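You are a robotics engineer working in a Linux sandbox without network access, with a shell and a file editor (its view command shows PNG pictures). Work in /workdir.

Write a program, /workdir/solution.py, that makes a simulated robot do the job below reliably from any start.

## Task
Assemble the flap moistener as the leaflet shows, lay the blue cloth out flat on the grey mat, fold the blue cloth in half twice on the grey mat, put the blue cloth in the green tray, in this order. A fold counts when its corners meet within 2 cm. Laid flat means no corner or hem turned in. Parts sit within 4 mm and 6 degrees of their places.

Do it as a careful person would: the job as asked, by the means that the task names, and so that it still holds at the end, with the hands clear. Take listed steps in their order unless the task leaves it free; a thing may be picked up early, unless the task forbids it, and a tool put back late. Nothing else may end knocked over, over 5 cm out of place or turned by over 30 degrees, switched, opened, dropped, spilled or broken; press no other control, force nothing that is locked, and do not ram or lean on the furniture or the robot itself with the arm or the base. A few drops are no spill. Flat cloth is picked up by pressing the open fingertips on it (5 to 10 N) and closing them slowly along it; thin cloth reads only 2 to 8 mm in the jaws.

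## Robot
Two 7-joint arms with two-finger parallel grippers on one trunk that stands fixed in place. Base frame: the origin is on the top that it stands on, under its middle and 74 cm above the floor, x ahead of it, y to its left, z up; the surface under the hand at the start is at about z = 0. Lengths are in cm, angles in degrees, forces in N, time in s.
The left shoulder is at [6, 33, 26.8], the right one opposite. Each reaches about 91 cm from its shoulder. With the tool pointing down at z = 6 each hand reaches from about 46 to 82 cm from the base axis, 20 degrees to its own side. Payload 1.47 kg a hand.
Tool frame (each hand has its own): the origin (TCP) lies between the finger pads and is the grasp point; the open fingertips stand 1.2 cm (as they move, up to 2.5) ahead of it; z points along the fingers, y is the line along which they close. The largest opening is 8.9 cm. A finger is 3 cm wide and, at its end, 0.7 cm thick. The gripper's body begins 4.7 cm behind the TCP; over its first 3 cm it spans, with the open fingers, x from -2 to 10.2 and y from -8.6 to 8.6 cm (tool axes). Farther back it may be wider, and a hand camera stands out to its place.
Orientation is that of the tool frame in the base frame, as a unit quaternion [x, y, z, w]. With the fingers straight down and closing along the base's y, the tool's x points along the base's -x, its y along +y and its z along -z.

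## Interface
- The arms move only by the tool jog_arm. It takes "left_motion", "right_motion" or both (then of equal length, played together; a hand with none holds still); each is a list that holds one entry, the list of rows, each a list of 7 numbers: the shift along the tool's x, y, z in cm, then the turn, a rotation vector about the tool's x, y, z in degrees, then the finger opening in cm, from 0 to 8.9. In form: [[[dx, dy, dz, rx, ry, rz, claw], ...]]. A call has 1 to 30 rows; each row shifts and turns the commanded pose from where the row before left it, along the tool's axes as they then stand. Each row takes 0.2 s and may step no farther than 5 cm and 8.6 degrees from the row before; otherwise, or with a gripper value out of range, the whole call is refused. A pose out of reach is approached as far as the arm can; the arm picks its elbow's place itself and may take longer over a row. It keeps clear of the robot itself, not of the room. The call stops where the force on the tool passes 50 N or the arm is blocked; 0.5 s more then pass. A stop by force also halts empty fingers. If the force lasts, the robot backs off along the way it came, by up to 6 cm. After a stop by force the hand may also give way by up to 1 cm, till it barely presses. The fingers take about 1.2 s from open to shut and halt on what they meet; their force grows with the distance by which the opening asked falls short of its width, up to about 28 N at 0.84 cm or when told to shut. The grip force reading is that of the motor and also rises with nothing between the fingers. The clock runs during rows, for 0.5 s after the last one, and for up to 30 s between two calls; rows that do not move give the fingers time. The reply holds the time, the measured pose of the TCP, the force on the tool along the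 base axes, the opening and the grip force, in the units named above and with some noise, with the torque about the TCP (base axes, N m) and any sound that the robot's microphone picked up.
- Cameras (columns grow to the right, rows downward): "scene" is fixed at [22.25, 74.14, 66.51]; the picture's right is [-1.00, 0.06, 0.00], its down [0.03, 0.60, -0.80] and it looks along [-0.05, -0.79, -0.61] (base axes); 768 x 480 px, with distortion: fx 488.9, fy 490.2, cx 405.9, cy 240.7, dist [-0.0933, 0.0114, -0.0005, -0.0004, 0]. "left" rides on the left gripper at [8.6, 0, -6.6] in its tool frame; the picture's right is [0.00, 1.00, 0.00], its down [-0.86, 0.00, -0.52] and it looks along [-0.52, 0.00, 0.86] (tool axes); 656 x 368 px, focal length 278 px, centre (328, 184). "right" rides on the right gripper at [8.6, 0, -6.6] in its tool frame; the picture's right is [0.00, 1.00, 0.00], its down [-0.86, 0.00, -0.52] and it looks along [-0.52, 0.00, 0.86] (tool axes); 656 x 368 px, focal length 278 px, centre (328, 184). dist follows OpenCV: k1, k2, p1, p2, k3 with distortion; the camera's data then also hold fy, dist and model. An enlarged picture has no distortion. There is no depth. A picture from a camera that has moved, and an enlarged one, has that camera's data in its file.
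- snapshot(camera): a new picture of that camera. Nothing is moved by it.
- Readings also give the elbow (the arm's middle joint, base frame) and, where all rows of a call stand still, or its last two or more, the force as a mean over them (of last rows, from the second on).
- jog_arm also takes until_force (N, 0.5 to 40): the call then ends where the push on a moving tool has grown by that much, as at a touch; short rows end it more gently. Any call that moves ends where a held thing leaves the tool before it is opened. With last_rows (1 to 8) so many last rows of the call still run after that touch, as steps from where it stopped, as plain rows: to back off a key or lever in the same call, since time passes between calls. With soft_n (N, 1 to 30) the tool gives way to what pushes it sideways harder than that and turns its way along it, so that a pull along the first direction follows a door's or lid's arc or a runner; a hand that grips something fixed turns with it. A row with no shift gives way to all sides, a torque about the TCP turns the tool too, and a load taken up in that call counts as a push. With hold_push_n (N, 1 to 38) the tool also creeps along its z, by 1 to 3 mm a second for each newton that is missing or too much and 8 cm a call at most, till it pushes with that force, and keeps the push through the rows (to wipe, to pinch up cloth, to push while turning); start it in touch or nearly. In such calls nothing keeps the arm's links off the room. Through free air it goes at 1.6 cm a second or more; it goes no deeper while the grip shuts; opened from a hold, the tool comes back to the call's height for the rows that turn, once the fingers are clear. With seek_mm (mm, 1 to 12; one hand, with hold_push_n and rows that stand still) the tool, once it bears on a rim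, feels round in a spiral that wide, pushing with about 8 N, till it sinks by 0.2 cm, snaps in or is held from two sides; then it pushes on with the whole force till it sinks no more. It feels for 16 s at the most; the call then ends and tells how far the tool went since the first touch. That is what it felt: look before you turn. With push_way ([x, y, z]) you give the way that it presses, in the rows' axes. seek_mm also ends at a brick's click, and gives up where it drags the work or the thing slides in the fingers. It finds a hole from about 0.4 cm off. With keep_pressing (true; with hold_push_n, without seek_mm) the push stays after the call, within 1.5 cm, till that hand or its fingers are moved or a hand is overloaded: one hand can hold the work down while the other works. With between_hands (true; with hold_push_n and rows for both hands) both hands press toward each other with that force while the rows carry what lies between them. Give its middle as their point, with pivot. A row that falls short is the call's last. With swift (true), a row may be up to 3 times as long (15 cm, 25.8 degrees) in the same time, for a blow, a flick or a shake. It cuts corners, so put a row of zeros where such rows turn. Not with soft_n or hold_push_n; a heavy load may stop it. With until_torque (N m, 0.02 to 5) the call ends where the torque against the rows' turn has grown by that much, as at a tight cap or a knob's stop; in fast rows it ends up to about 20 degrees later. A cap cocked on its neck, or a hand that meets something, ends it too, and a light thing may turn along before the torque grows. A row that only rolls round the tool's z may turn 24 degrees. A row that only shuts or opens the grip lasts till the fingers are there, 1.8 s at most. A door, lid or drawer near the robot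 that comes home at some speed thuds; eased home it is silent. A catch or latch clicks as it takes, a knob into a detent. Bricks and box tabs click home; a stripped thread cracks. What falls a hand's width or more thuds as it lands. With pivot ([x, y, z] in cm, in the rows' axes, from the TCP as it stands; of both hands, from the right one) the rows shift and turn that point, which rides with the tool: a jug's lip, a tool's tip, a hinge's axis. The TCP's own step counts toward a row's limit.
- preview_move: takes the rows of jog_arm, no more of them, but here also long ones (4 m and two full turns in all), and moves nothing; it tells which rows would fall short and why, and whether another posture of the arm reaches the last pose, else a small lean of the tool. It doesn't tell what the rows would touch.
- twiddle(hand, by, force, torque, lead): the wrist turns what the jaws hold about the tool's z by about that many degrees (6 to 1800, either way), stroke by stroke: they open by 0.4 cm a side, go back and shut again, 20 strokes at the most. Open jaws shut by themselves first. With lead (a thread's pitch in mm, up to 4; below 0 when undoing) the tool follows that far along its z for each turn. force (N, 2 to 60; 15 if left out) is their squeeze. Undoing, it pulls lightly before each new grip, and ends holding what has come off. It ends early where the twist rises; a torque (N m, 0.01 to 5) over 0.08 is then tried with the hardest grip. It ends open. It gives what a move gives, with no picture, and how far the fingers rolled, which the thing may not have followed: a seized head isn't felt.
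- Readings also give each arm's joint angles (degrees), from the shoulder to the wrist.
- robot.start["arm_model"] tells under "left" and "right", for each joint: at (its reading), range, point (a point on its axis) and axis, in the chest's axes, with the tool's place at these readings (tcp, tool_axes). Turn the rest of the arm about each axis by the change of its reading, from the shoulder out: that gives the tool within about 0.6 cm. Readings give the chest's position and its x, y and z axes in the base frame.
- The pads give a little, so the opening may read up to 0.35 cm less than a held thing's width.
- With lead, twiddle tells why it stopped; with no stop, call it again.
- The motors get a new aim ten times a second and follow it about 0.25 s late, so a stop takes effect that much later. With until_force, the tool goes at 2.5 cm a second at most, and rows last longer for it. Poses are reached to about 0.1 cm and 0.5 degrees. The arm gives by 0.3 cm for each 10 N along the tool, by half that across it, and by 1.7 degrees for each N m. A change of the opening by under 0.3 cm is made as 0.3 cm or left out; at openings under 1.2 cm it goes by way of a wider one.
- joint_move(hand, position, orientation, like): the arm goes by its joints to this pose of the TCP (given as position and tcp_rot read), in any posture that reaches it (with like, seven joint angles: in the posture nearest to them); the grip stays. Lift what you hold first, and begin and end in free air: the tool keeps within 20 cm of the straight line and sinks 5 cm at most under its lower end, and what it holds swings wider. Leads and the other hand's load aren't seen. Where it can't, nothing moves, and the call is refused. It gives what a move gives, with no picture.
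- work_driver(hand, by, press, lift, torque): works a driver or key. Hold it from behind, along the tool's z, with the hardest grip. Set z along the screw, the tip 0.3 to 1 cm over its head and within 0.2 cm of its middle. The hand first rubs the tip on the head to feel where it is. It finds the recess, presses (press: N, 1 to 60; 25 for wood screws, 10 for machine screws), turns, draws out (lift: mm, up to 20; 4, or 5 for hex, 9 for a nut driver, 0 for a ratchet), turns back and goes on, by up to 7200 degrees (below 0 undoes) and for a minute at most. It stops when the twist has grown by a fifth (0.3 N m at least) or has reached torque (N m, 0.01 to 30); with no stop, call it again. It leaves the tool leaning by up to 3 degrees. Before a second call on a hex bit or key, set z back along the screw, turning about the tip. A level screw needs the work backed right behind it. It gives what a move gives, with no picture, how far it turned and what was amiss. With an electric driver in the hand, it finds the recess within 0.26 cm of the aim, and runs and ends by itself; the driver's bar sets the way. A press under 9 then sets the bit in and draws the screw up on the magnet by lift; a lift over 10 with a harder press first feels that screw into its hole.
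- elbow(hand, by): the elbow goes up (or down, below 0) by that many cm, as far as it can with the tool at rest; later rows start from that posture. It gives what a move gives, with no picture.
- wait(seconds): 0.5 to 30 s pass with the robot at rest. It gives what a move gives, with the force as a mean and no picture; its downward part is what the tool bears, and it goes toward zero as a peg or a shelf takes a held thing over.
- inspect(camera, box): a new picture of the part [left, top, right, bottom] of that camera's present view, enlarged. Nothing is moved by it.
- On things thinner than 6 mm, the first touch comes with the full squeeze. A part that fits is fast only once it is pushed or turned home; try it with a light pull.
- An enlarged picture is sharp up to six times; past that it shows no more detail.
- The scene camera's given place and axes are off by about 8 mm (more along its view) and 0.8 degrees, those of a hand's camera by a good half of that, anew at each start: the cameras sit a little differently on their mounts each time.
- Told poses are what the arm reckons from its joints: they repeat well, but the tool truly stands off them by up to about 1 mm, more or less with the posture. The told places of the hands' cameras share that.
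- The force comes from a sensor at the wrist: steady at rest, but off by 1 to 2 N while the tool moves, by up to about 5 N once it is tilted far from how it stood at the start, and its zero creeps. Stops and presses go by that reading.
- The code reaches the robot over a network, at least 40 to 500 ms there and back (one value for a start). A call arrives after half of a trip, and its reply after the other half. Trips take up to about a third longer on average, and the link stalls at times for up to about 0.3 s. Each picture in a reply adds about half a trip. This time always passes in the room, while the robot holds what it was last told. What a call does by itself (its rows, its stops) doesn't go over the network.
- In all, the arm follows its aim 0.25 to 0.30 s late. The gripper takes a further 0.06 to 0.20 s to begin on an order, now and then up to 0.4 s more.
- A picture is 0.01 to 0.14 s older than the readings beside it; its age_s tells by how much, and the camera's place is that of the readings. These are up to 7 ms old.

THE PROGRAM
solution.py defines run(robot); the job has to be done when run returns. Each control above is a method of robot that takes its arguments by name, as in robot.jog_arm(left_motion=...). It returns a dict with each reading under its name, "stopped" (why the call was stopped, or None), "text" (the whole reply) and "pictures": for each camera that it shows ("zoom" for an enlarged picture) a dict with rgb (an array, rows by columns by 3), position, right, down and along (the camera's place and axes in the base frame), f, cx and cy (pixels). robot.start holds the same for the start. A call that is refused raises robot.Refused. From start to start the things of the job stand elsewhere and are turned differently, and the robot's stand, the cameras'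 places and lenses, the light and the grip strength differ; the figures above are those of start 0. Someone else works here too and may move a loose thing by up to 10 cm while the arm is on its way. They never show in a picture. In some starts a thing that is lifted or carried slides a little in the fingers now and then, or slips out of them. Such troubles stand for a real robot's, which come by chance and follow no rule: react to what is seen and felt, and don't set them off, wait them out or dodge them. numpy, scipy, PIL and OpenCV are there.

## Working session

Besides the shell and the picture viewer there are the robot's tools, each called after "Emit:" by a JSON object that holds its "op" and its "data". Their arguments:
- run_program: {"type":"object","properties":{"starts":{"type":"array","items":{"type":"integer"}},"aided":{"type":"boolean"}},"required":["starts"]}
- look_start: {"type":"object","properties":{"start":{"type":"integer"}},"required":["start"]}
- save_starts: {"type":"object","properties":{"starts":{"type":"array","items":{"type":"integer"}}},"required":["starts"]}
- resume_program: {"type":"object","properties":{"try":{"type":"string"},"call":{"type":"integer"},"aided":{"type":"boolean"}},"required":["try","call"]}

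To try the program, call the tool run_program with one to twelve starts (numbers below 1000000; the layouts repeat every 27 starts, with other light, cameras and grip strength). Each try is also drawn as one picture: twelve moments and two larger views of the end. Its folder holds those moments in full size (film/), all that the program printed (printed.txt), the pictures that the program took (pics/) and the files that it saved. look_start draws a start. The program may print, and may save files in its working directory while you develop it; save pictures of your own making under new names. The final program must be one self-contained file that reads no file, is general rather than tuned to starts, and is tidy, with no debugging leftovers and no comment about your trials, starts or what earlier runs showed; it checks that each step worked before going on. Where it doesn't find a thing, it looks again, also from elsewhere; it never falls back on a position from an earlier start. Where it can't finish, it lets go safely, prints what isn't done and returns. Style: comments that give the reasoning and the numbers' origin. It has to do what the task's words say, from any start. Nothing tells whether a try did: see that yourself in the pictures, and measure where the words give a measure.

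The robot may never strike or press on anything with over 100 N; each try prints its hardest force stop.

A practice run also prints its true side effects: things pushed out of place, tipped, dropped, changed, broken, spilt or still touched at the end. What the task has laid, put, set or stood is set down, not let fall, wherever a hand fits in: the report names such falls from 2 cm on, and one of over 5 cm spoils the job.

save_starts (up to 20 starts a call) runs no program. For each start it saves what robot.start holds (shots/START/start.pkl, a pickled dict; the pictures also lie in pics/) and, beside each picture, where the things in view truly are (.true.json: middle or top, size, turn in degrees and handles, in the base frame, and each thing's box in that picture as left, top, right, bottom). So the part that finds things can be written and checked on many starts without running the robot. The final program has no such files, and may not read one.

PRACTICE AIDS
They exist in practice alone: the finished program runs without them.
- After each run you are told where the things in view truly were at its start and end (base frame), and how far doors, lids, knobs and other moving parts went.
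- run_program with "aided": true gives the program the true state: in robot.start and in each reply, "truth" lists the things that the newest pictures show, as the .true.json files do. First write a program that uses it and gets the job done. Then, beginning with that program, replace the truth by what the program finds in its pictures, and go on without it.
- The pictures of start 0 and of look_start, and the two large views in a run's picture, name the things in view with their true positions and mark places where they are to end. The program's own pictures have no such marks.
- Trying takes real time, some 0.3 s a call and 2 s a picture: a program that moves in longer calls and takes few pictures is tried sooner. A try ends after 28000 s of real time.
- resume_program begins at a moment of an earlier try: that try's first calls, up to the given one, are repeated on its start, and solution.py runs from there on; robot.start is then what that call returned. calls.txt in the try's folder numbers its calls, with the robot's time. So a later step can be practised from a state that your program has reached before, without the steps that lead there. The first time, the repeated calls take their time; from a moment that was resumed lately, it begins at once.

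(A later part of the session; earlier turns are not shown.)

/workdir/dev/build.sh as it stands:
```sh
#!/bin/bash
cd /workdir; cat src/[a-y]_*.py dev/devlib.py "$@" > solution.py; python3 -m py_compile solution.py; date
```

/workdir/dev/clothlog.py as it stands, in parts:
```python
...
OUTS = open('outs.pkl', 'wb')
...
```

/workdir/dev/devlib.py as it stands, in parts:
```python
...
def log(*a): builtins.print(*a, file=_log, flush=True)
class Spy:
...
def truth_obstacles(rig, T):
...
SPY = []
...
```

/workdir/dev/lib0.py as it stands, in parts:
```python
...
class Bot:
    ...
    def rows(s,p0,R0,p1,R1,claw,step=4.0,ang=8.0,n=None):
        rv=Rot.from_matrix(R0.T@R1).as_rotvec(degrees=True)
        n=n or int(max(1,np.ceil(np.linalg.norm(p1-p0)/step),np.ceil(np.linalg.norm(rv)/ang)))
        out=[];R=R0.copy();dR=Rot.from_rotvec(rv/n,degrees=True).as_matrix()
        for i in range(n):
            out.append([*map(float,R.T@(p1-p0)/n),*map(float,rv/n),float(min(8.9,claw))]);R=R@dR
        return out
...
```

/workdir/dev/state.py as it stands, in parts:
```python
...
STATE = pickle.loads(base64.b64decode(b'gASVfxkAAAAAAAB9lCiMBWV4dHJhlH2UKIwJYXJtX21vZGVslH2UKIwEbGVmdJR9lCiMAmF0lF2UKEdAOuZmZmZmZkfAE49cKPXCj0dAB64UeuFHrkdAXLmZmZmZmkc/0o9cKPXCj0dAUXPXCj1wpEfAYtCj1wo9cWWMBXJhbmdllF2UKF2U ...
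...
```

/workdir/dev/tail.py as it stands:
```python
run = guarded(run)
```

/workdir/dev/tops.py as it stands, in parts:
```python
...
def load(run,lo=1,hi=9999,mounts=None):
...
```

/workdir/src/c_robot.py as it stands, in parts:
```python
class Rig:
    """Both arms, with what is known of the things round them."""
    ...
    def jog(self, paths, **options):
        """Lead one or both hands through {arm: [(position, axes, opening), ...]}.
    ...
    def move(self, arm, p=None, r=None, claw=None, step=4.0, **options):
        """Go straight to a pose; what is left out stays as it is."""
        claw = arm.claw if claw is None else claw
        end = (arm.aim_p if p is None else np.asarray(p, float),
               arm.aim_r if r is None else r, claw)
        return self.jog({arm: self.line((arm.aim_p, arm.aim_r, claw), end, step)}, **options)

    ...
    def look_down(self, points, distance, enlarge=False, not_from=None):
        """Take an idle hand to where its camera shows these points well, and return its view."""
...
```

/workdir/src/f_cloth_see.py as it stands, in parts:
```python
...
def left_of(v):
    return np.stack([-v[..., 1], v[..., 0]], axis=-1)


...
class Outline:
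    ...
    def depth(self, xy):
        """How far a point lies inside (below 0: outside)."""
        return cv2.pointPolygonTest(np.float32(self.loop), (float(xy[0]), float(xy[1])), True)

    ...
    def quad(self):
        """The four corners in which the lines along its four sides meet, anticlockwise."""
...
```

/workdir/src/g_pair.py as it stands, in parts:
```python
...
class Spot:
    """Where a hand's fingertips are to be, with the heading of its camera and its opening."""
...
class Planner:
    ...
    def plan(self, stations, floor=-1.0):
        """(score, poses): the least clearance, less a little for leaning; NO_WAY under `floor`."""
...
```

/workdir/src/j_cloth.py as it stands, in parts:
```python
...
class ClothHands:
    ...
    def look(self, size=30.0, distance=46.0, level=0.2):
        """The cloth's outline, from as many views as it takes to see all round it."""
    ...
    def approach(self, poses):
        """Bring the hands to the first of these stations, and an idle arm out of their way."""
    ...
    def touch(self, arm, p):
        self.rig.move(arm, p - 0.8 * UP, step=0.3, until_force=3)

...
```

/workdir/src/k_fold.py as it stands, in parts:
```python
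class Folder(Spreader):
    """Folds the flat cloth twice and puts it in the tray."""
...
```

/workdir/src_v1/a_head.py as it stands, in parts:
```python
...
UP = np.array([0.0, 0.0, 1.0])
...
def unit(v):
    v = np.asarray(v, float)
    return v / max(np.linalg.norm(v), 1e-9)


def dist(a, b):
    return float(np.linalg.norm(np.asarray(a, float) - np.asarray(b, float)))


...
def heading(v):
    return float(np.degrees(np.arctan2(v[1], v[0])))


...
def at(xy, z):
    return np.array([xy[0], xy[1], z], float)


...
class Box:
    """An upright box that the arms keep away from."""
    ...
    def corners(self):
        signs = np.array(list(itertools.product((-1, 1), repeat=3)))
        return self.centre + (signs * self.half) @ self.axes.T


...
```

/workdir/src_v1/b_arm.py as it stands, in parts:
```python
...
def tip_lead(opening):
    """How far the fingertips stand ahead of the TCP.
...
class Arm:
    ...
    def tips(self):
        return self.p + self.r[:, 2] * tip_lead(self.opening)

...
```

View /workdir/view/a.png

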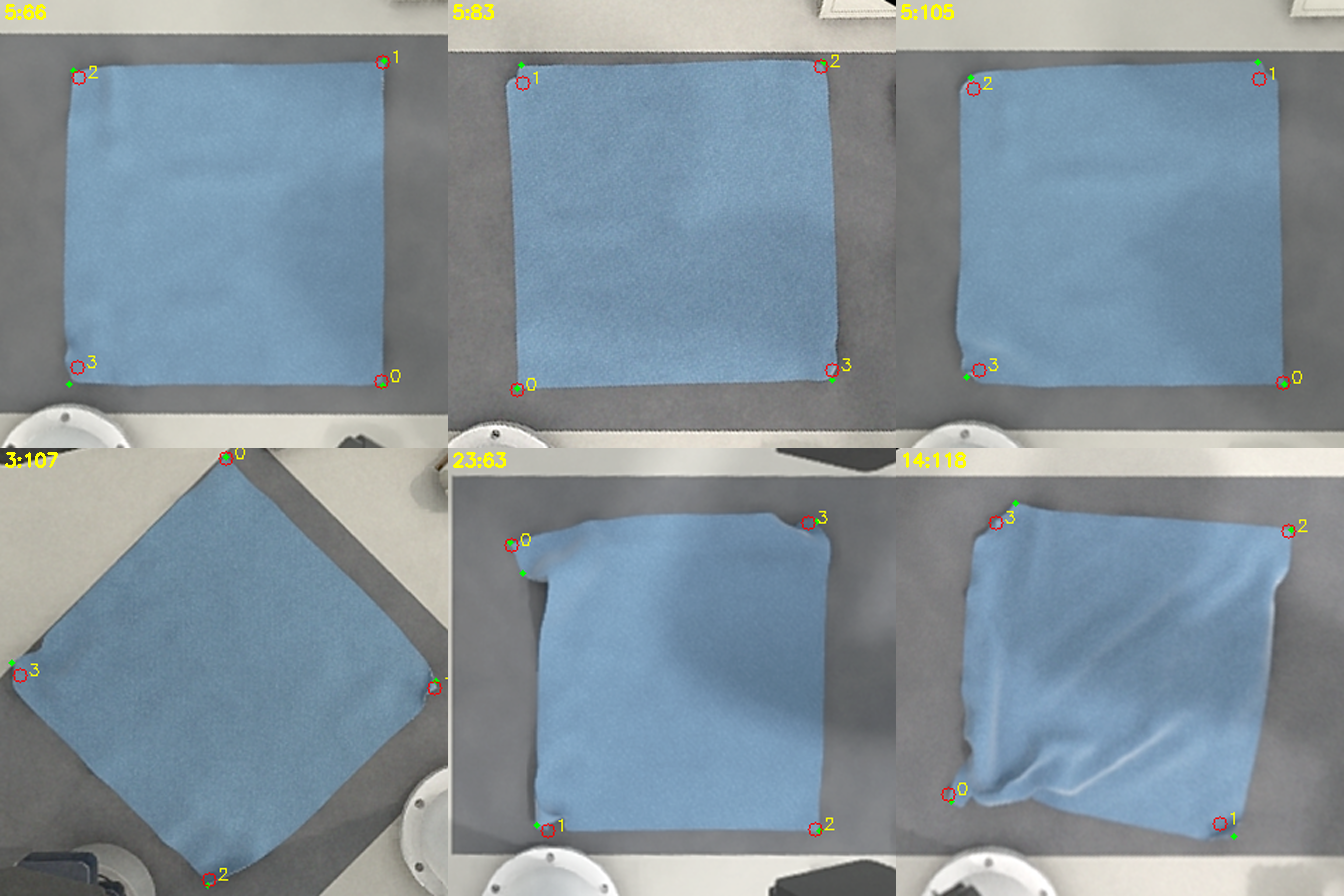

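```bash
cd /workdir/dev && cat > mkstate.py <<'EOF'
# mkstate.py RUN... : embed what a resumed run needs (arm model, mounts, mat, obstacles) in dev/state.py
import sys,os,pickle,base64,json,glob,numpy as np
D=[]
for name in sys.argv[1:]:
    run='/workdir/runs/'+name; s=int(run.split('start')[1])
    st=pickle.load(open(f'/workdir/shots/{s if s<29 else s%27}/start.pkl','rb'))
    extra={k:st[k] for k in ('arm_model','chest position')}
    extra['pictures']={h:dict(f=st['pictures'][h]['f'],rgb=np.zeros((368,656,0),np.uint8)) for h in('left','right')}
    T={}
    for f in glob.glob(f'/workdir/shots/{s if s<29 else s%27}/**/*.true.json',recursive=True):
        d=json.load(open(f)); d=d if isinstance(d,list) else d.get('things',d)
        for x in d: T.setdefault(x['name'],{}).update(x)
    room=pickle.load(open(run+'/room.pkl','rb')) if os.path.exists(run+'/room.pkl') else None
    D.append(dict(start=s,extra=extra,mounts=pickle.load(open(run+'/mounts.pkl','rb')),mat=pickle.load(open(run+'/mat.pkl','rb'))[0],T=T,room=room,scene=st['pictures']['scene']['position']))
open('state.py','w').write('import base64\nSTATES = pickle.loads(base64.b64decode(%r))\nSTATE = {}\n'%base64.b64encode(pickle.dumps(D))+'''
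def resumed(robot):
    robot = Spy(robot); now = robot.wait(seconds=0.5); eye = robot.snapshot(camera='scene')['pictures']['scene']['position']
    STATE.update(min(STATES, key=lambda s: dist(s['scene'], eye)))
    robot.start = {**now, **STATE['extra']}; rig = Rig(robot)
    for h, a in rig.arms.items(): a.mount[:] = STATE['mounts'][h]; a.claw = 0 if a.opening < 1.2 else min(a.opening, 8.9)
    pickle.dump(STATE['mounts'], open('mounts.pkl', 'wb')); pickle.dump((STATE['mat'], ''), open('mat.pkl', 'wb'))
    if STATE['room']:
        for n, (c, d) in STATE['room'].items(): o = globals()[c].__new__(globals()[c]); o.__dict__.update(d); rig.obstacles[n] = o
    else: truth_obstacles(rig, STATE['T'])
    pickle.dump({n: (type(o).__name__, o.__dict__) for n, o in rig.obstacles.items()}, open('room.pkl', 'wb'))
    return robot, rig, STATE['mat']
''')
EOF
cat ../src/f_cloth_see.py; sed -n 1,169p ../src/b_arm.py | grep -n "def \|^[A-Z_]* = " ; grep -n "def \|^[A-Z_]* = " ../src/a_head.py
```

```text
# ---------------------------------------------------------------------------------------------
# Seeing the cloth
# ---------------------------------------------------------------------------------------------

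CLOTH_SIDE = 28.4        # the cloth is square; measured on it lying flat
OUTLINE_STEP = 0.2       # spacing of the points of an outline
CLOTH_BLUE = 0.8         # navy() reads about 1.4 on the cloth and under 0.3 on the mat and the top


def resample(loop, step):
    loop = np.vstack([loop, loop[:1]])
    along = np.r_[0, np.cumsum(np.linalg.norm(np.diff(loop, axis=0), axis=1))]
    marks = np.arange(0, along[-1] - step / 2, step)
    return np.c_[np.interp(marks, along, loop[:, 0]), np.interp(marks, along, loop[:, 1])]


def area_of(loop):
    x, y = np.asarray(loop).T
    return float(x @ np.roll(y, -1) - y @ np.roll(x, -1)) / 2


def left_of(v):
    return np.stack([-v[..., 1], v[..., 0]], axis=-1)


def line_through(points):
    """(point, unit direction) of the line along these points, from the first toward the last."""
    vx, vy, x, y = cv2.fitLine(np.float32(points), cv2.DIST_L1, 0, 0.001, 0.001).ravel()
    along = np.array([vx, vy], float)
    return np.array([x, y], float), along * np.sign(along @ (points[-1] - points[0]))


def meeting(first, second):
    """Where two lines (point, direction) cross."""
    s = np.linalg.lstsq(np.c_[first[1], -second[1]], second[0] - first[0], rcond=None)[0]
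    return first[0] + s[0] * first[1]


def bulge(points):
    """How far a run of points strays from the straight line between its ends."""
    return float(np.abs((points - points[0]) @ left_of(unit(points[-1] - points[0]))).max())


class Corner:
    """A corner of an outline; `legs` are the lengths of straight outline ahead and behind."""

    def __init__(self, loop, index):
        runs = [loop[(index + sense * np.arange(len(loop) // 2)) % len(loop)] for sense in (1, -1)]
        lines = [line_through(run[3:17]) for run in runs]
        self.index, self.ways = index, [line[1] for line in lines]
        self.xy = meeting(*lines) if dist(meeting(*lines), loop[index]) < 0.6 else loop[index]
        self.inward = unit(self.ways[0] + self.ways[1])
        self.angle = float(np.degrees(np.arccos(np.clip(self.ways[0] @ self.ways[1], -1, 1))))
        self.legs = [OUTLINE_STEP * next((n for n in range(5, len(run), 3) if bulge(run[:n]) > 0.6),
                                         len(run)) for run in runs]

    def oddness(self):
        """0 for a right angle, as one of the cloth's own corners makes; 1 when 40 degrees off."""
        return max(abs(self.angle - 90) - 8, 0) / 32


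class Outline:
    """The cloth's outline on the top, anticlockwise."""

    def __init__(self, loop):
        self.loop = resample(loop if area_of(loop) > 0 else loop[::-1], OUTLINE_STEP)
        self.area, self.centre = area_of(self.loop), self.loop.mean(axis=0)
        ahead, behind = (np.roll(self.loop, k, axis=0) - self.loop for k in (-10, 10))
        angles = np.degrees(np.arctan2((left_of(ahead) * behind).sum(1), (ahead * behind).sum(1)))
        angles %= 360
        sharpest = ndimage.minimum_filter1d(angles, 17, mode="wrap")
        self.corners = [Corner(self.loop, index)
                        for index in np.flatnonzero((angles == sharpest) & (angles < 140))]

    def run(self, first, last):
        """The points from one index on to another."""
        count = len(self.loop)
        return self.loop[(first + np.arange((last - first) % count + 1)) % count]

    def depth(self, xy):
        """How far a point lies inside (below 0: outside)."""
        return cv2.pointPolygonTest(np.float32(self.loop), (float(xy[0]), float(xy[1])), True)

    def hems(self):
        """(doubt, corner, corner) for each stretch of the outline that may be a whole hem."""
        found = []
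        for first, last in itertools.permutations(self.corners, 2):
            run = self.run(first.index, last.index)
            length, span = OUTLINE_STEP * len(run), dist(first.xy, last.xy)
            if 19 < span < CLOTH_SIDE + 2 and length < CLOTH_SIDE + 6:
                found.append((max(abs(length - CLOTH_SIDE) - 0.6, 0) / 4 + bulge(run) / 6
                              + (first.oddness() + last.oddness()) / 2, first, last))
        return sorted(found, key=lambda hem: hem[0])

    def ends(self):
        """The two points that lie farthest apart, as corners."""
        spans = np.linalg.norm(self.loop[:, None] - self.loop[None], axis=2)
        return [Corner(self.loop, index) for index in np.unravel_index(spans.argmax(), spans.shape)]

    def quad(self):
        """The four corners in which the lines along its four sides meet, anticlockwise."""
        box = cv2.boxPoints(cv2.minAreaRect(np.float32(self.loop)))
        box = box if area_of(box) > 0 else box[::-1]
        ends = [int(np.argmin(np.linalg.norm(self.loop - corner, axis=1))) for corner in box]
        runs = [self.run(a, b) for a, b in zip(ends, np.roll(ends, -1))]
        if min(map(len, runs)) < 20:
            return np.array(box, float)
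        lines = [line_through(run[len(run) // 10:-len(run) // 10]) for run in runs]
        return np.array([meeting(lines[k - 1], lines[k]) for k in range(4)])


def sides_of(quad):
    return np.linalg.norm(np.roll(quad, -1, axis=0) - quad, axis=1)


def trace_cloth(views, centre, reach, level):
    """(outline, whether all of it shows) of the largest blue patch round a point, or (None, False).

    Each place is taken from the first of the views that shows it.
    """
    chart = Chart(centre, reach, reach / 300)
    blue = chart.lay(views[0], navy(views[0]), level)
    for view in views[1:]:
        blue = np.where(np.isnan(blue), chart.lay(view, navy(view), level), blue)
    mask = cv2.morphologyEx(np.uint8(np.nan_to_num(blue) > CLOTH_BLUE), cv2.MORPH_OPEN,
                            np.ones((3, 3), np.uint8))
    contours = cv2.findContours(mask, cv2.RETR_EXTERNAL, cv2.CHAIN_APPROX_NONE)[0]
    contour = max(contours, key=cv2.contourArea, default=None)
    if contour is None or cv2.contourArea(contour) * chart.step ** 2 < 60:
        return None, False
    columns, rows = contour[:, 0].T
    unseen = ndimage.binary_dilation(np.isnan(blue), iterations=3, border_value=1)
    loop = ndimage.gaussian_filter1d(chart.xy[rows, columns], 1.5, axis=0, mode="wrap")
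    return Outline(loop), not unseen[rows, columns].any()
5:FULL_OPEN = 8.9
6:CAMERA_AT = np.array([8.6, 0.0, -6.6])     # the hand's camera in tool axes, from the data sheet
7:CAMERA_LEAN = 31.2                         # it looks this far across the tool's z
11:LINK_SHAPES = [
21:MAST_SHAPES = [((0, 0, 0), (0, 0, 6), 6.0), ((-8, 0, 11.5), (3.5, 0, 11.5), 3.8),
25:def beads(a, b, radius):
31:def gap(a, b):
37:MAST = np.vstack([beads(*shape) for shape in MAST_SHAPES])
40:def tip_lead(opening):
49:def hand_shape(opening):
67:def finger_outlines(opening):
80:    def __init__(self, name, start):
104:    def read(self, reply):
112:    def tips(self):
115:    def frame_round(self, points):
124:    def chain(self, q):
135:    def follow(self, p, r, q):
149:    def posture(self, p, r, swing=0.0):
157:    def spheres(self, q, opening):
12:UP = np.array([0.0, 0.0, 1.0])
13:HANDS = ("left", "right")
24:def unit(v):
29:def dist(a, b):
33:def wrap(angle, period=360.0):
37:def heading(v):
41:def way(angle):
46:def at(xy, z):
50:def turn(axis, angle):
58:def rotvec(matrix):
62:def from_rotvec(vector):
66:def hand_down(side, pitch=0.0, roll=0.0):
76:def side_of(r):
84:    def __init__(self, xy, yaw, length, width, top, bottom=0.0):
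89:    def distance(self, points):
93:    def corners(self):
101:    def __init__(self, xy, normal):
104:    def distance(self, points):
113:    def distance(self, points):
```

```bash
cd /workdir/dev && python3 mkstate.py 023_start11 023_start5 023_start13 && cat > exp16.py <<'EOF'
def report(job, tag, c, d):
    view = job.rig.look_down(Box(c + 2 * d, 0, 10, 10, 0).corners()[::2], 24)
    t = SPY[0].T['blue cloth']; k = min(t['own_corners'], key=lambda k: dist(k[:2], c))
    log(SPY[0].n, tag, 'in %.1f aside %.1f z %.1f' % ((k[:2] - c) @ d, (k[:2] - c) @ left_of(d), k[2]), t['lies_open'])
    pickle.dump(dict(n=SPY[0].n, loop=np.array([c + 2 * d]), corners=[(c, 0)], truth=t), OUTS); OUTS.flush()
def stroke(job, c, d, depth, o0, o1, push=4):
    rig = job.rig; best = (-9, None)
    for arm in job.arms:
        for side in (heading(d) + 90, heading(d) - 90):
            spots = [Spot(c + d * (depth - o0 / 2), 7, side, o0), Spot(c + d * (depth - o0 / 2), 0, side, o0), Spot(c + d * (depth - o1 / 2), 0, side, o1)]
            score, poses = job.planner.plan([{arm: s} for s in spots])
            if poses is not None and score > best[0]: best = (score, poses, arm)
    if best[1] is None: return False
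    _, poses, arm = best
    job.approach(poses); p, r, _ = poses[1][arm]
    rig.move(arm, p + 1.5 * UP, r); job.touch(arm, p)
    start = arm.aim_p; rows = []
    for s in (0, 0, *np.linspace(0, 1, 12)[1:], 1, 1):
        o = o0 + (o1 - o0) * s
        rows.append((start - at(d, 0) * (o - o0) / 2 + UP * (tip_lead(o) - tip_lead(o0)), arm.aim_r, o))
    rig.jog({arm: rows}, hold_push_n=push)
    log('   end', arm.name, arm.tips(), arm.force, arm.opening)
    arm.busy = False; rig.move(arm, at(arm.aim_p, 12))
    return True
def run(robot):
    robot, rig, mat = resumed(robot)
    t = robot.T['blue cloth']; job = Folder(rig, mat, np.mean(t['own_corners'], axis=0), [])
    o = job.look(); quad = o.quad()
    for c in quad:
        cut = -o.depth(c); d = unit(quad.mean(axis=0) - c)
        if cut < 1.1: continue
        log('CORNER', c, 'cut %.1f' % cut)
        try:
            report(job, 'before', c, d)
            if not stroke(job, c, d, min(2 * cut + 3.2, 8.5), 1.2, 8.9): log('unreachable'); continue
            report(job, 'open', c, d)
            cut = -job.look().depth(c)
            if cut < 0.8: continue
            stroke(job, c, d, cut + 0.8 + 6, 6, 2.5); report(job, 'close', c, d)
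            stroke(job, c, d, 8, 1.2, 8.9); report(job, 'open', c, d)
        except Trouble as e: log('TROUBLE', e)
    job.look()
EOF
./build.sh dev/clothlog.py dev/state.py dev/exp16.py dev/tail.py
```

```text
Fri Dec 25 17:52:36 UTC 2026
```

Emit:
{"op": "resume_program", "data": {"try": "023_start11", "call": 124, "aided": true}}

```text
start 11: the program ran to its end; ended at 468 s after 61 calls; force stops 0; side effects: none; picture: runs/025_start11/film.png
truly, at the start (base frame, cm): moistener foot middle [23.6, -11.7, 0.8], turned -170.0 degrees; blue well middle [42.4, -24.7, 2.6], turned 147.0 degrees; felt wick middle [7.2, -19.4, 0.9], turned 45.0 degrees; white roller middle [26.8, -24.9, 2.2], turned -5.0 degrees; steel collar middle [38.2, -8.8, 0.6], turned -111.0 degrees; blue cloth middle [24.7, 22.6, 2.1], its own corners [[20.3, 21.7, 0.1], [25.9, 11.3, 0.6], [21.8, 22.0, 4.9], [20.5, 32.9, 0.3]], 27% lying open; grey mat top [28.3, 19.0, 0.0], turned -90.0 degrees; green tray top [31.8, -42.2, 0.4], turned -87.0 degrees; moistener leaflet middle [59.2, -14.8, 13.3], turned -89.0 degrees; roller chock middle [27.0, -24.9, 0.6], turned -96.0 degrees; green tray middle [31.8, -42.2, 1.1], turned -87.0 degrees
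truly, at the end (base frame, cm): moistener foot middle [23.6, -11.7, 0.8], turned -170.0 degrees; blue well middle [42.4, -24.7, 2.6], turned 147.0 degrees; felt wick middle [7.2, -19.4, 0.9], turned 45.0 degrees; white roller middle [26.8, -24.9, 2.2], turned -5.0 degrees; steel collar middle [38.2, -8.8, 0.6], turned -111.0 degrees; blue cloth middle [30.4, 7.5, 0.2], its own corners [[16.0, 21.3, 0.1], [43.9, 21.2, 1.2], [44.1, -5.5, 2.9], [16.6, -6.7, 0.1]], 97% lying open; grey mat top [28.3, 19.0, 0.0], turned -90.0 degrees; yellow t-shirt middle [28.8, 54.4, 5.2], its own corners (two of the hem, then the upper outer ends) [[38.5, 57.5, 4.9], [38.2, 51.0, 5.5], [31.6, 48.8, 5.0], [31.0, 60.0, 5.0]], the middle of its top edge [38.7, 54.5, 4.7], 28% lying open; folded yellow t-shirt middle [30.6, 53.8, 3.0], turned -89.0 degrees; folded yellow t-shirt middle [30.1, 54.2, 1.0], turned -91.0 degrees
```

Emit:
{"op": "resume_program", "data": {"try": "023_start5", "call": 89, "aided": true}}

```text
start 5: the program ran to its end; ended at 287 s after 50 calls; force stops 0; side effects: none; picture: runs/026_start5/film.png
truly, at the start (base frame, cm): moistener foot middle [26.2, -7.3, 0.8], turned -179.0 degrees; blue well middle [2.9, -14.0, 2.6], turned 49.0 degrees; felt wick middle [38.6, -19.2, 0.9], turned -36.0 degrees; white roller middle [18.2, -21.0, 2.2], turned 0.0 degrees; steel collar middle [40.1, -7.5, 0.6], turned -83.0 degrees; blue cloth middle [28.6, 22.8, 2.3], its own corners [[25.7, 25.3, 0.1], [28.1, 12.7, 0.9], [26.0, 23.3, 5.3], [24.8, 31.8, 0.1]], 22% lying open; grey mat top [28.3, 19.0, 0.0], turned -90.0 degrees; green tray top [28.0, -43.8, 0.4], turned -89.0 degrees; moistener leaflet middle [58.1, -16.3, 13.3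], turned -89.0 degrees; roller chock middle [18.3, -21.0, 0.6], turned -91.0 degrees; green tray middle [28.0, -43.8, 1.1], turned -89.0 degrees
truly, at the end (base frame, cm): moistener foot middle [26.2, -7.3, 0.8], turned -179.0 degrees; blue well middle [2.9, -14.0, 2.6], turned 49.0 degrees; felt wick middle [38.6, -19.2, 0.9], turned -36.0 degrees; white roller middle [18.2, -21.0, 2.2], turned 0.0 degrees; steel collar middle [40.4, -8.7, 0.6], turned -89.0 degrees; blue cloth middle [30.9, 6.5, 0.3], its own corners [[18.2, -7.1, 1.3], [43.5, 0.3, 0.5], [44.3, 20.6, 0.1], [17.4, 18.3, 2.1]], 84% lying open; grey mat top [28.3, 19.0, 0.0], turned -90.0 degrees; yellow t-shirt middle [28.8, 54.4, 5.2], its own corners (two of the hem, then the upper outer ends) [[38.5, 57.5, 4.9], [38.2, 51.0, 5.5], [31.6, 48.8, 5.0], [31.0, 60.0, 5.0]], the middle of its top edge [38.7, 54.5, 4.7], 28% lying open; folded yellow t-shirt middle [30.6, 53.8, 3.0], turned -89.0 degrees; folded yellow t-shirt middle [30.1, 54.2, 1.0], turned -91.0 degrees; roller chock middle [18.3, -21.0, 0.6], turned -91.0 degrees
```

```bash
cd /workdir/dev; cut -c1-200 ../runs/025_start11/log.txt ../runs/026_start5/log.txt; N1=$(grep -E "^[0-9]+ (before|open|close)" ../runs/025_start11/log.txt | cut -d' ' -f1 | paste -sd,); N2=$(grep -E "^[0-9]+ (before|open|close)" ../runs/026_start5/log.txt | cut -d' ' -f1 | paste -sd,); H=8 python3 outs.py 5 0.8 025_start11:$N1 026_start5:$N2
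```

```text
4 look truth [[15.6, 25.6, 0.1], [41.9, 23.8, 1.7], [41.2, -0.2, 2.7], [17.5, -1.5, 0.1]] 0.94 2.7
4 look area 0.97 long 38 sides [28.62 28.16 27.76 28.84] cut [0.61 1.95 2.45 2.27] over -1.1 hems [0.45, 0.93, 1.34] 
CORNER [15.8  -2.43] cut 2.0
7 before in 1.9 aside -0.6 z 0.1 0.94
   end left [17.69 -0.73  0.18] [0.2 0.7 3.3] 8.93
14 open in -3.3 aside -0.6 z 0.1 0.97
17 look truth [[12.8, 22.7, 0.1], [39.1, 21.9, 1.7], [39.4, -1.2, 2.9], [13.9, -5.2, 0.1]] 0.97 2.9
17 look area 0.98 long 38 sides [28.27 28.4  27.94 28.86] cut [0.44 0.47 2.63 2.4 ] over 1.2 hems [0.12, 0.99, 1.24] 
CORNER [43.95 -2.  ] cut 2.5
19 before in 3.8 aside 2.6 z 2.9 0.97
   end left [41.47  0.49  0.19] [-0.8  0.7  5.9] 8.93
27 open in -2.5 aside 2.6 z 3.0 0.98
30 look truth [[15.7, 21.0, 0.1], [42.1, 19.4, 1.7], [43.9, -5.6, 3.0], [16.5, -7.0, 0.1]] 0.98 3.0
30 look area 0.98 long 40 sides [27.97 28.27 27.83 28.8 ] cut [ 0.52  0.45 -0.01  2.29] over 2.6 hems [0.15, 0.15, 0.95] 
CORNER [44.27 25.76] cut 2.3
33 before in 6.0 aside 3.1 z 1.7 0.98
   end left [41.78 23.51  0.13] [-0.8 -1.8  5. ] 8.89
41 open in 4.1 aside 2.9 z 1.8 0.98
44 look truth [[15.8, 21.0, 0.1], [43.3, 20.8, 1.8], [44.1, -5.5, 2.9], [16.6, -7.0, 0.1]] 0.98 2.9
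44 look area 0.99 long 40 sides [28.   28.48 27.92 28.67] cut [0.48 0.43 0.38 0.74] over 2.5 hems [0.07, 0.13, 0.22] 
   end left [37.21 18.88  0.19] [1.1 0.2 3.6] 2.32
51 close in 4.4 aside 2.5 z 0.8 0.96
   end left [41.6  23.23  0.16] [ 0.6 -1.3  2.8] 8.89
58 open in 3.4 aside 3.0 z 1.2 0.97
61 look truth [[16.0, 21.3, 0.1], [43.9, 21.2, 1.2], [44.1, -5.5, 2.9], [16.6, -6.7, 0.1]] 0.97 2.9
61 look area 0.99 long 40 sides [28.2  28.32 28.2  28.54] cut [0.46 0.44 0.38 0.56] over 2.5 hems [0.09, 0.14, 0.15] 
4 look truth [[18.3, -1.8, 2.2], [40.5, 2.1, 0.6], [44.9, 25.0, 0.1], [17.9, 23.1, 2.1]] 0.94 2.2
4 look area 0.95 long 39 sides [28.11 28.13 27.4  28.36] cut [ 1.44  1.15  3.75 -0.1 ] over 0.8 hems [] 
CORNER [16.4  24.38] cut 1.4
6 before in 2.0 aside 0.1 z 2.1 0.94
unreachable
CORNER [17.97 -3.68] cut 1.2
8 before in 1.6 aside 1.0 z 2.2 0.94
   end left [18.7  -2.93  0.21] [1.1 0.5 3.2] 8.93
17 open in -5.2 aside -0.1 z 0.8 0.9
20 look truth [[14.5, -7.5, 0.8], [36.7, -0.2, 0.8], [40.9, 22.3, 0.1], [14.0, 19.5, 2.1]] 0.9 2.8
20 look area 0.92 long 40 sides [28.35 28.11 24.67 28.52] cut [ 1.2  -0.01  1.74  0.25] over 3.7 hems [0.74, 0.78, 3.11] 
CORNER [46.08 -2.75] cut 3.8
22 before in 8.7 aside 4.4 z 0.8 0.9
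   end left [43.07 -0.03  0.13] [-0.1  1.1  3.9] 8.88
31 open in 8.1 aside 2.7 z 0.7 0.9
33 look truth [[15.5, -7.6, 0.9], [38.3, 0.7, 0.7], [41.2, 22.1, 0.1], [14.2, 19.4, 2.1]] 0.9 3.0
33 look area 0.93 long 40 sides [27.76 28.41 25.07 28.65] cut [1.37 0.36 1.56 0.08] over 3.0 hems [0.71, 1.37, 2.92] 
   end left [39.33  3.41  0.23] [ 1.1 -0.6  3.3] 2.37
40 close in 8.3 aside 3.3 z 2.7 0.89
   end left [43.39 -0.26  0.15] [0.6 0.5 3. ] 8.88
47 open in 4.0 aside -0.5 z 0.5 0.84
50 look truth [[18.2, -7.1, 1.3], [43.5, 0.3, 0.5], [44.3, 20.6, 0.1], [17.4, 18.3, 2.1]] 0.84 3.0
50 look area 0.84 long 38 sides [23.19 28.54 24.01 28.42] cut [1.26 0.28 0.38 0.09] over 0.4 hems [0.55, 0.95] 
```

View /workdir/view/a.png

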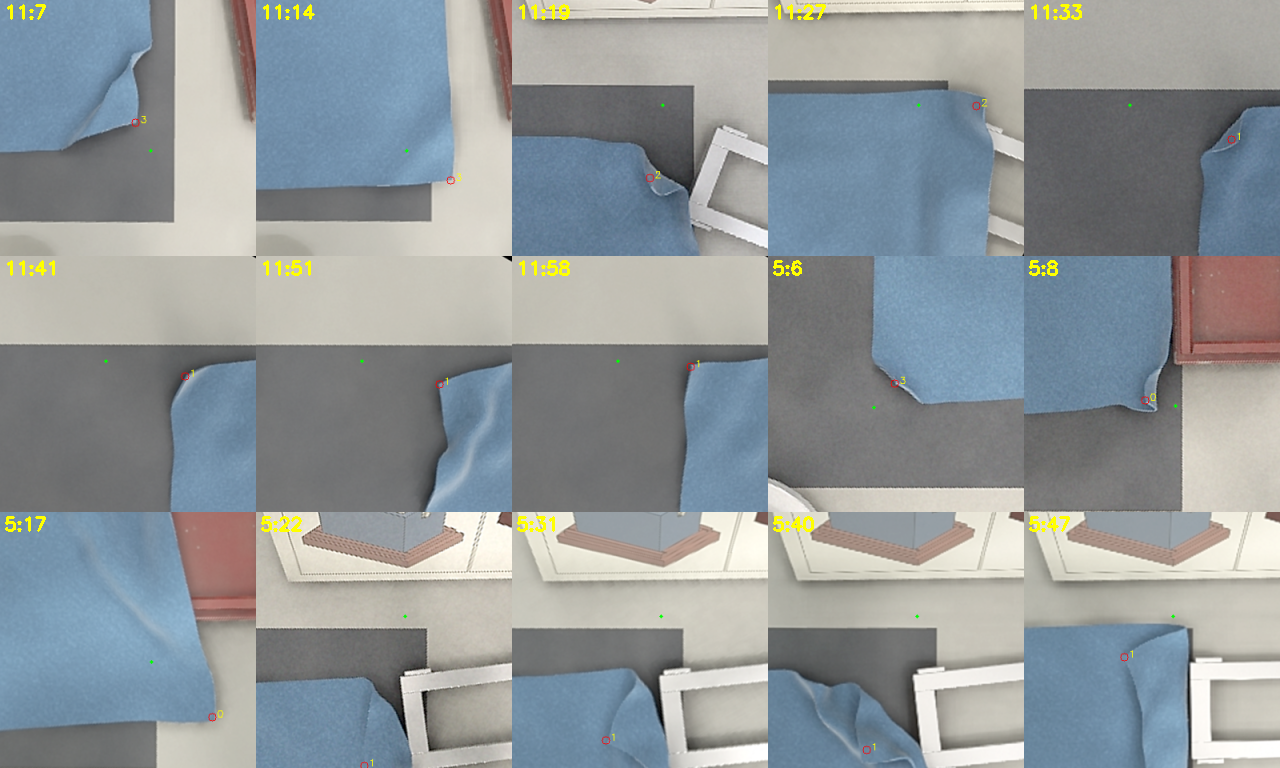

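```bash
cd /workdir
for s in 2 3; do echo == $s; cut -c1-200 runs/023_start$s/log.txt | tail -n 32 | grep -v "^ *[~^]" | head -24; tail -n 5 runs/023_start$s/spy.txt | cut -c1-420; done; grep -v truth runs/023_start20/log.txt | cut -c1-150 | head -40
```

```text
== 2
24 look area 0.26 long 21 sides [17.39 14.32 10.14 25.58] cut [7.93 0.29 0.26 0.19] over -1.2 hems [0.92, 1.84, 2.04] 
30 still_there True [26.    0.69 22.    1.  ] 
31 pinched right +0.0 [20.9  19.79  0.23] o 0.24 f [-0.7 -2.5  7.7] 
32 PRINT cloth: an arm cannot reach its aim; looking again
33 release r [20.77 19.61 10.79] 173 0.24
ling of the above exception, another exception occurred:

Traceback (most recent call last):
  File "solution.py", line 2498, in run
    try: f(robot)
  File "solution.py", line 2570, in run
    outline = job.lay_flat(); builtins.print('flat')
  File "solution.py", line 2354, in lay_flat
    self.put_down()
  File "solution.py", line 2315, in put_down
    self.release([arm])
  File "solution.py", line 2541, in _release
    log(SPY[0].n, 'release', *['%s %s %d %.2f' % (x.name[0], x.tips(), side_of(x.r), x.opening) for x in a[0]]); _rel(s, *a)
  File "solution.py", line 2063, in release
    rig.move_both([back, {arm: (*away[arm][:2], arm.claw) for arm in arms}], 4.0)
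  File "solution.py", line 415, in move_both
    return self.jog(paths, **options)
  File "solution.py", line 386, in jog
    raise Trouble("an arm cannot reach its aim")
31 157 72.5 jog_arm {'hold_push_n': 7} R8 p[20.89, 19.78, 2.67] f[-0.7, -2.5, 7.7] o0.24 q[66, 31, 8, 110, -7, 38, -94]
32 161 74.0 jog_arm {} R30 p[20.79, 19.63, 13.27] f[0.2, 0.2, -0.2] o0.24 q[63, 20, 11, 106, -5, 53, -95] right hand out of reach, approached as far as the arm can: row 4 (row 4: the arm would meet the other arm; short by 2.7 cm and 0.0 degrees)
33 165 75.6 jog_arm {} R29 p[20.78, 19.62, 13.23] f[0.2, 0.2, -0.5] o0.24 q[63, 20, 11, 106, -5, 53, -95] right hand out of reach, approached as far as the arm can: row 1 (row 1: the arm would meet the other arm; short by 3.2 cm and 0.0 degrees)
34 167 77.2 jog_arm {} R1 p[20.78, 19.62, 13.23] f[0.3, 0.3, -0.5] o2.96 q[63, 20, 11, 106, -5, 53, -95]
35 168 78.1 jog_arm {} R3 p[20.78, 19.62, 13.23] f[0.2, 0.2, -0.3] o2.96 q[63, 20, 11, 106, -5, 53, -95] right hand out of reach, approached as far as the arm can: row 1 (row 1: the arm would meet the other arm; short by 2.0 cm and 0.0 degrees)
== 3
81 spread 24.0 False 
81 spread 24.0 False 
88 pinched left +0.0 [ 16.73 -26.11   0.69] o 0.20 f [ 0.4 -1.7  6.9] 
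89 PRINT cloth: an arm cannot reach its aim; looking again
90 release l [ 17.11 -25.71   7.23] 5 0.20
ling of the above exception, another exception occurred:

Traceback (most recent call last):
  File "solution.py", line 2498, in run
    try: f(robot)
  File "solution.py", line 2570, in run
    outline = job.lay_flat(); builtins.print('flat')
  File "solution.py", line 2354, in lay_flat
    self.put_down()
  File "solution.py", line 2315, in put_down
    self.release([arm])
  File "solution.py", line 2541, in _release
    log(SPY[0].n, 'release', *['%s %s %d %.2f' % (x.name[0], x.tips(), side_of(x.r), x.opening) for x in a[0]]); _rel(s, *a)
  File "solution.py", line 2063, in release
    rig.move_both([back, {arm: (*away[arm][:2], arm.claw) for arm in arms}], 4.0)
  File "solution.py", line 415, in move_both
    return self.jog(paths, **options)
  File "solution.py", line 386, in jog
    raise Trouble("an arm cannot reach its aim")
88 352 192.7 jog_arm {'hold_push_n': 7} L8 p[17.56, -26.01, 2.98] f[0.4, -1.7, 6.9] o0.2 q[62, 43, 13, 90, 13, 51, 68]
89 355 193.9 jog_arm {} L30 p[17.73, -25.51, 9.62] f[0.1, 0.3, 0.3] o0.2 q[63, 32, 12, 97, 12, 50, 71] left hand out of reach, approached as far as the arm can: row 3 (row 3: the arm would meet the other arm; short by 3.2 cm and 3.0 degrees)
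90 356 194.8 jog_arm {} L30 p[17.75, -25.48, 9.57] f[0.1, 0.3, 0.2] o0.2 q[63, 32, 12, 97, 12, 50, 71] left hand out of reach, approached as far as the arm can: row 1 (row 1: the arm would meet the other arm; short by 2.4 cm and 2.0 degrees)
91 358 196.2 jog_arm {} L1 p[17.75, -25.49, 9.57] f[0.0, 0.3, 0.2] o3.0 q[63, 32, 12, 97, 12, 50, 71]
92 358 196.9 jog_arm {} L2 p[17.75, -25.48, 9.57] f[0.0, 0.2, 0.2] o3.0 q[63, 32, 12, 97, 12, 50, 71] left hand out of reach, approached as far as the arm can: row 1 (row 1: the arm would meet the other arm; short by 4.0 cm and 0.0 degrees)
variant 20 (3.4, 3.7) (3.0, 3.3) (3.4, 3.6)
25 look area 0.27 long 23 sides [14.24 21.67 12.16 14.66] cut [0.19 1.71 1.89 0.84] over -3.7 hems [0.99, 1.99, 2.93] 
31 pinched left +0.0 [30.96 18.75  0.16] o 0.28 f [-3.8 -0.8 14.4] 
33 release l [46.2  42.82  0.78] 3 0.31
35 trail  (44s)
38 look area 0.59 long 38 sides [16.19 30.02 19.71 35.42] cut [1.48 6.66 0.52 2.62] over 3.5 hems [1.41] 
46 pinched left +0.0 [45.63 41.88  0.24] o 0.40 f [1.  1.9 6.8] 
47 pinched right +0.0 [22.92 21.03  0.17] o 0.25 f [-1.2 -1.8  9.3] 
49 stretch 36.3 [-0.1 -1.6  0.2] [0.2 2.2 0. ] 
50 release l [46.27 42.08  0.75] 90 0.19 r [45.96  6.07  0.44] 90 0.28
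52 spread 34.0 True 
55 look area 0.53 long 38 sides [27.81 21.61 19.5  33.19] cut [ 0.73 -0.37 -0.07  4.74] over 4.6 hems [0.18, 0.78] 
63 pinched left +0.0 [47.07 37.81  0.17] o 0.28 f [0.3 1.8 4.7] 
64 pinched right +0.0 [29.78 22.22  0.18] o 0.19 f [-1.8 -0.8  8. ] 
66 PRINT cloth: the cloth does not come taut; looking again
66 release r [16.91  6.26 29.82] 0 0.00
70 release l [46.38 42.5   1.06] 0 0.28
74 look area 0.38 long 30 sides [12.06 20.58 16.55 33.27] cut [2.51 1.55 2.39 4.23] over 6.1 hems [1.49, 1.6, 2.7] 
79 pinched left +0.0 [30.37 24.43  0.4 ] o 0.37 f [-1.7 -1.6  7.5] 
81 release l [21.7   9.64  0.8 ] -30 0.28
83 trail  (45s)
85 look area 0.51 long 31 sides [15.75 30.26 18.69 23.73] cut [ 5.72  0.06  1.54 -0.41] over 4.0 hems [0.23, 1.53, 1.7] 
92 pinched left +0.0 [44.01 21.07  0.24] o 0.37 f [1.  1.  5.4] 
93 pinched right +0.0 [21.98 11.48  0.3 ] o 0.19 f [-2.  -0.5  6.8] 
95 stretch 27.1 [-1.9  0.1  0.6] [ 1.6  0.5 -0.1] 
97 release l [42.78 43.34  0.94] 135 0.31 r [42.63 16.78  0.6 ] 45 0.19
99 spread 34.0 True (25s)
103 look area 0.55 long 31 sides [30.66  8.14 29.21 26.23] cut [ 1.25  2.81 -0.64  3.11] over 2.2 hems [0.64, 0.73, 1.32] 
111 pinched left +0.0 [43.13 39.72  0.34] o 0.53 f [1.  0.6 5.6] 
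112 pinched right +0.0 [44.99 18.03  0.24] o 0.28 f [ 1.8 -0.1  6.3] 
114 stretch 24.0 [-0.2 -1.8 -0.2] [ 0.   2.1 -0.2] 
115 release l [42.83 41.81  0.8 ] -44 0.31 r [42.6  18.4   0.49] 45 0.28
117 spread 24.0 True (8s)
120 look area 0.68 long 33 sides [27.6  15.56 29.74 24.19] cut [0.28 3.14 0.78 1.75] over -0.2 hems [0.64, 1.06, 1.16] 
127 still_there True [28.    0.82 18.    1.  ] 
128 pinched left +0.0 [24.71 36.89  0.61] o 0.19 f [ 0.  -0.2  6.2] 
129 pinched right +0.0 [34.29 17.45  0.21] o 0.31 f [-0.7 -1.4  6.8] 
131 stretch 22.7 [-0.8 -1.8  0.3] [-0.3  2.2  0.1] 
132 release l [18.47 42.82  1.07] -135 0.19 r [18.43 20.16  1.24] 134 0.28
134 spread 24.0 True (48s)
```

```bash
cd /workdir && sed -n 1,66p src/b_arm.py; sed -n 78,169p src/b_arm.py; grep -h " L[0-9]* p" runs/023_start2/spy.txt | tail -1 | cut -c1-200;  grep -h " R[0-9]* p" runs/023_start3/spy.txt | tail -1 | cut -c1-300
```

```text
# ---------------------------------------------------------------------------------------------
# The arms: kinematics, clearance and paths
# ---------------------------------------------------------------------------------------------

FULL_OPEN = 8.9
CAMERA_AT = np.array([8.6, 0.0, -6.6])     # the hand's camera in tool axes, from the data sheet
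CAMERA_LEAN = 31.2                         # it looks this far across the tool's z

# Capsules (link, from, to, radius) round the right arm stretched upward, from the foot of its
# first axis, fitted to its outline in the scene camera. The left arm is its mirror image.
LINK_SHAPES = [
    (0, (0, 0, 2), (0, 0, 16), 5.4), (1, (0, 0, 16), (0, 0, 27), 5.0),
    (2, (0, 0, 27), (0, 6.5, 27), 4.8), (2, (0, 6.5, 27), (0, 6.5, 37), 4.6),
    (2, (0, 6.5, 37), (0, 0, 41), 4.6), (3, (0, 0, 41), (0, 0, 50), 4.6),
    (3, (0, 0, 50), (5, 0, 56), 4.6), (4, (5, 0, 56), (5, -8, 56), 4.6),
    (4, (5, -8, 56), (-2.5, -7, 65), 4.4), (4, (-2.5, -7, 65), (-2.5, 0, 68), 4.4),
    (5, (-2.5, 0, 68), (-2.5, 0, 76), 4.2), (5, (-2.5, 0, 76), (-2.5, -6, 84), 3.2),
    (5, (-2.5, -6, 84), (-2.5, -6, 90), 3.4), (6, (-2.5, -2, 90), (-2.5, 2, 90), 4.2),
    (6, (-2.5, 0, 90), (-10, 0, 90), 4.2), (6, (-10, 0, 90), (-10, 0, 101), 4.2)]
# The camera mast between the arms: its foot, its bracket and its pole, measured likewise.
MAST_SHAPES = [((0, 0, 0), (0, 0, 6), 6.0), ((-8, 0, 11.5), (3.5, 0, 11.5), 3.8),
               ((-1, 0, 14), (-18, 0, 80), 2.6)]


def beads(a, b, radius):
    """A capsule as a row of spheres (x, y, z, radius)."""
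    count = int(np.ceil(dist(a, b) / radius)) + 1
    return np.c_[np.linspace(a, b, count), np.full(count, radius)]


def gap(a, b):
    """The least distance between two sets of spheres."""
    d = np.linalg.norm(a[:, None, :3] - b[None, :, :3], axis=2)
    return float((d - a[:, None, 3] - b[None, :, 3]).min())


MAST = np.vstack([beads(*shape) for shape in MAST_SHAPES])


def tip_lead(opening):
    """How far the fingertips stand ahead of the TCP.

    The fingers ride on 5.5 cm links: 1.2 cm when open, 2.5 cm at most, as touching the top
    confirms.
    """
    return 5.5 * np.sqrt(1 - ((opening - 1.807) / 11) ** 2) - 3.004


def hand_shape(opening):
    """Spheres round the gripper in tool axes: the fingers, and the rest with the camera.

    Measured with the other hand's camera: a pad is 4 cm long, a backing doubles its thickness
    from 0.9 cm behind the tip on, and then the links bow outward.
    """
    tip, half = tip_lead(opening), opening / 2
    fingers = [(x, s * (half + 0.36), tip - back, 0.38) for s in (-1, 1)
               for x in (-1.15, 0, 1.15) for back in (0.38, 2.0, 3.6)]
    fingers += [(0, s * (half + 0.7), tip - back, 0.75) for s in (-1, 1) for back in (1.5, 3.0)]
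    rest = [(0, s * y, z, r) for s in (-1, 1) for y, z, r in (
        (half + 1.0, tip - 5.0, 1.1), (half + 2.7, tip - 6.2, 1.0),
        (4.1 + 0.38 * opening, -4.4 - 0.28 * opening, 1.2), (3, -6.9, 2.4), (2, -9.5, 3.8))]
    rest += [(0, 0, -6.9, 2.4), (0, 0, -13, 4.0), (-4.5, 0, -10, 2.6), (8.4, 0, -6.9, 2.2),
             (5.5, 0, -9.5, 1.6)]
    return np.array(fingers), np.array(rest)


    """One arm's model and its present state."""

    def __init__(self, name, start):
        self.name = name
        model, chest = start["arm_model"][name], np.array(start["chest position"])
        self.limits = np.array(model["range"])
        # Refer the told model to the posture with all joints at zero.
        self.points = np.array(model["point"]) + chest
        self.axes = np.array([unit(a) for a in model["axis"]])
        self.tcp = np.array(model["tcp"]) + chest
        self.tool = Rotation.from_matrix(np.array(model["tool_axes"]).T).as_matrix()
        self.tcp, self.tool, self.points, self.axes, _ = self.chain(-np.array(model["at"]))
        self.base = self.points[0, :2]
        self.mirror = np.sign(self.axes[0, 2])
        foot, flip = at(self.base, 0), np.array([1, self.mirror, 1])
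        shapes = [(link, beads(foot + flip * a, foot + flip * b, r))
                  for link, a, b, r in LINK_SHAPES]
        self.link_of = np.concatenate([np.full(len(s), link) for link, s in shapes])
        self.shape = np.vstack([s for _, s in shapes])
        self.mount = np.zeros(6)
        self.busy = False
        self.read(start)
        self.aim_p, self.aim_r, self.claw = self.p, self.r, FULL_OPEN
        picture = start["pictures"][name]
        self.focal, self.frame = picture["f"], np.array(np.shape(picture["rgb"])[1::-1])

    def read(self, reply):
        name = self.name
        self.p = np.array(reply[name + "_position"])
        self.r = Rotation.from_quat(reply[name + "_tcp_rot"]).as_matrix()
        self.q = np.array(reply[name + "_joint angles"])
        self.force = np.array(reply[name + "_wrist_force"])
        self.opening = reply[name + "_opening"]

    def tips(self):
        return self.p + self.r[:, 2] * tip_lead(self.opening)

    def frame_round(self, points):
        """The box of the camera's picture, in its own proportions, that holds these points."""
        local = ((points - self.p) @ self.r - CAMERA_AT) @ turn((0, 1, 0), -CAMERA_LEAN)
        pixels = np.c_[local[:, 1], -local[:, 0]] / local[:, 2:] * self.focal + self.frame / 2
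        low, high = np.clip(pixels.min(axis=0) - 12, 0, None), pixels.max(axis=0) + 12
        size = self.frame * np.clip(((high - low) / self.frame).max(), 0.4, 1)
        corner = np.clip((low + high - size) / 2, 0, self.frame - size)
        return [int(v) for v in (*corner, *(corner + size))]

    def chain(self, q):
        """The tool's pose, the joints' points and axes, and each link's motion from zero."""
        r, t, points, axes, links = np.eye(3), np.zeros(3), [], [], []
        for point, axis, angle in zip(self.points, self.axes, q):
            links.append((r, t))
            points.append(r @ point + t)
            axes.append(r @ axis)
            r = r @ turn(axis, angle)
            t = points[-1] - r @ point
        return r @ self.tcp + t, r @ self.tool, np.array(points), np.array(axes), links

    def follow(self, p, r, q):
        """Joint angles near q for this pose, with joint 3 (the elbow's swing) kept; or None."""
        q, free = np.array(q, float), [0, 1, 3, 4, 5, 6]
        for _ in range(40):
            now_p, now_r, points, axes, _ = self.chain(q)
            miss = np.r_[(p - now_p) / 30, np.radians(rotvec(r @ now_r.T))]
            if np.abs(miss).max() < 2e-3:
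                inside = (q > self.limits[:, 0] + 3) & (q < self.limits[:, 1] - 1.5)
                return q if inside.all() else None
            jac = np.r_[np.cross(axes, now_p - points).T / 30, axes.T][:, free]
            step = jac.T @ np.linalg.solve(jac @ jac.T + 1e-3 * np.eye(6), miss)
            q[free] += np.degrees(step * min(1, 0.5 / np.abs(step).max()))
        return None

    def posture(self, p, r, swing=0.0):
        """The elbow-up posture for this pose, or None. Joint 7 is 0 with the camera outward."""
        wrist = p - 24.7 * r[:, 2]
        outward = heading(wrist[:2] - self.base)
        q = [self.mirror * outward - swing, 0, swing, 110, 0, 70,
             np.clip(self.mirror * wrap(outward - side_of(r)), -165, 165)]
        return self.follow(np.asarray(p, float), r, q)

    def spheres(self, q, opening):
        """The links, the gripper's body and the fingers as spheres in the base frame."""
        p, r, _, _, links = self.chain(q)
        arm = self.shape.copy()
        for index, (link_r, link_t) in enumerate(links):
            own = self.link_of == index
            arm[own, :3] = arm[own, :3] @ link_r.T + link_t
        fingers, body = hand_shape(opening)
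        for part in (fingers, body):
            part[:, :3] = part[:, :3] @ r.T + p
        return arm, body, fingers


26 143 62.0 joint_move {} L0 p[40.59, 53.03, 35.98] f[-0.2, 0.3, -0.2] o8.87 q[-30, -14, 0, 110, 0, 84, 0]
83 342 182.3 joint_move {} R0 p[27.24, -54.24, 35.95] f[0.2, 0.3, -0.2] o2.96 q[-43, -34, 0, 126, 0, 88, 0]
```

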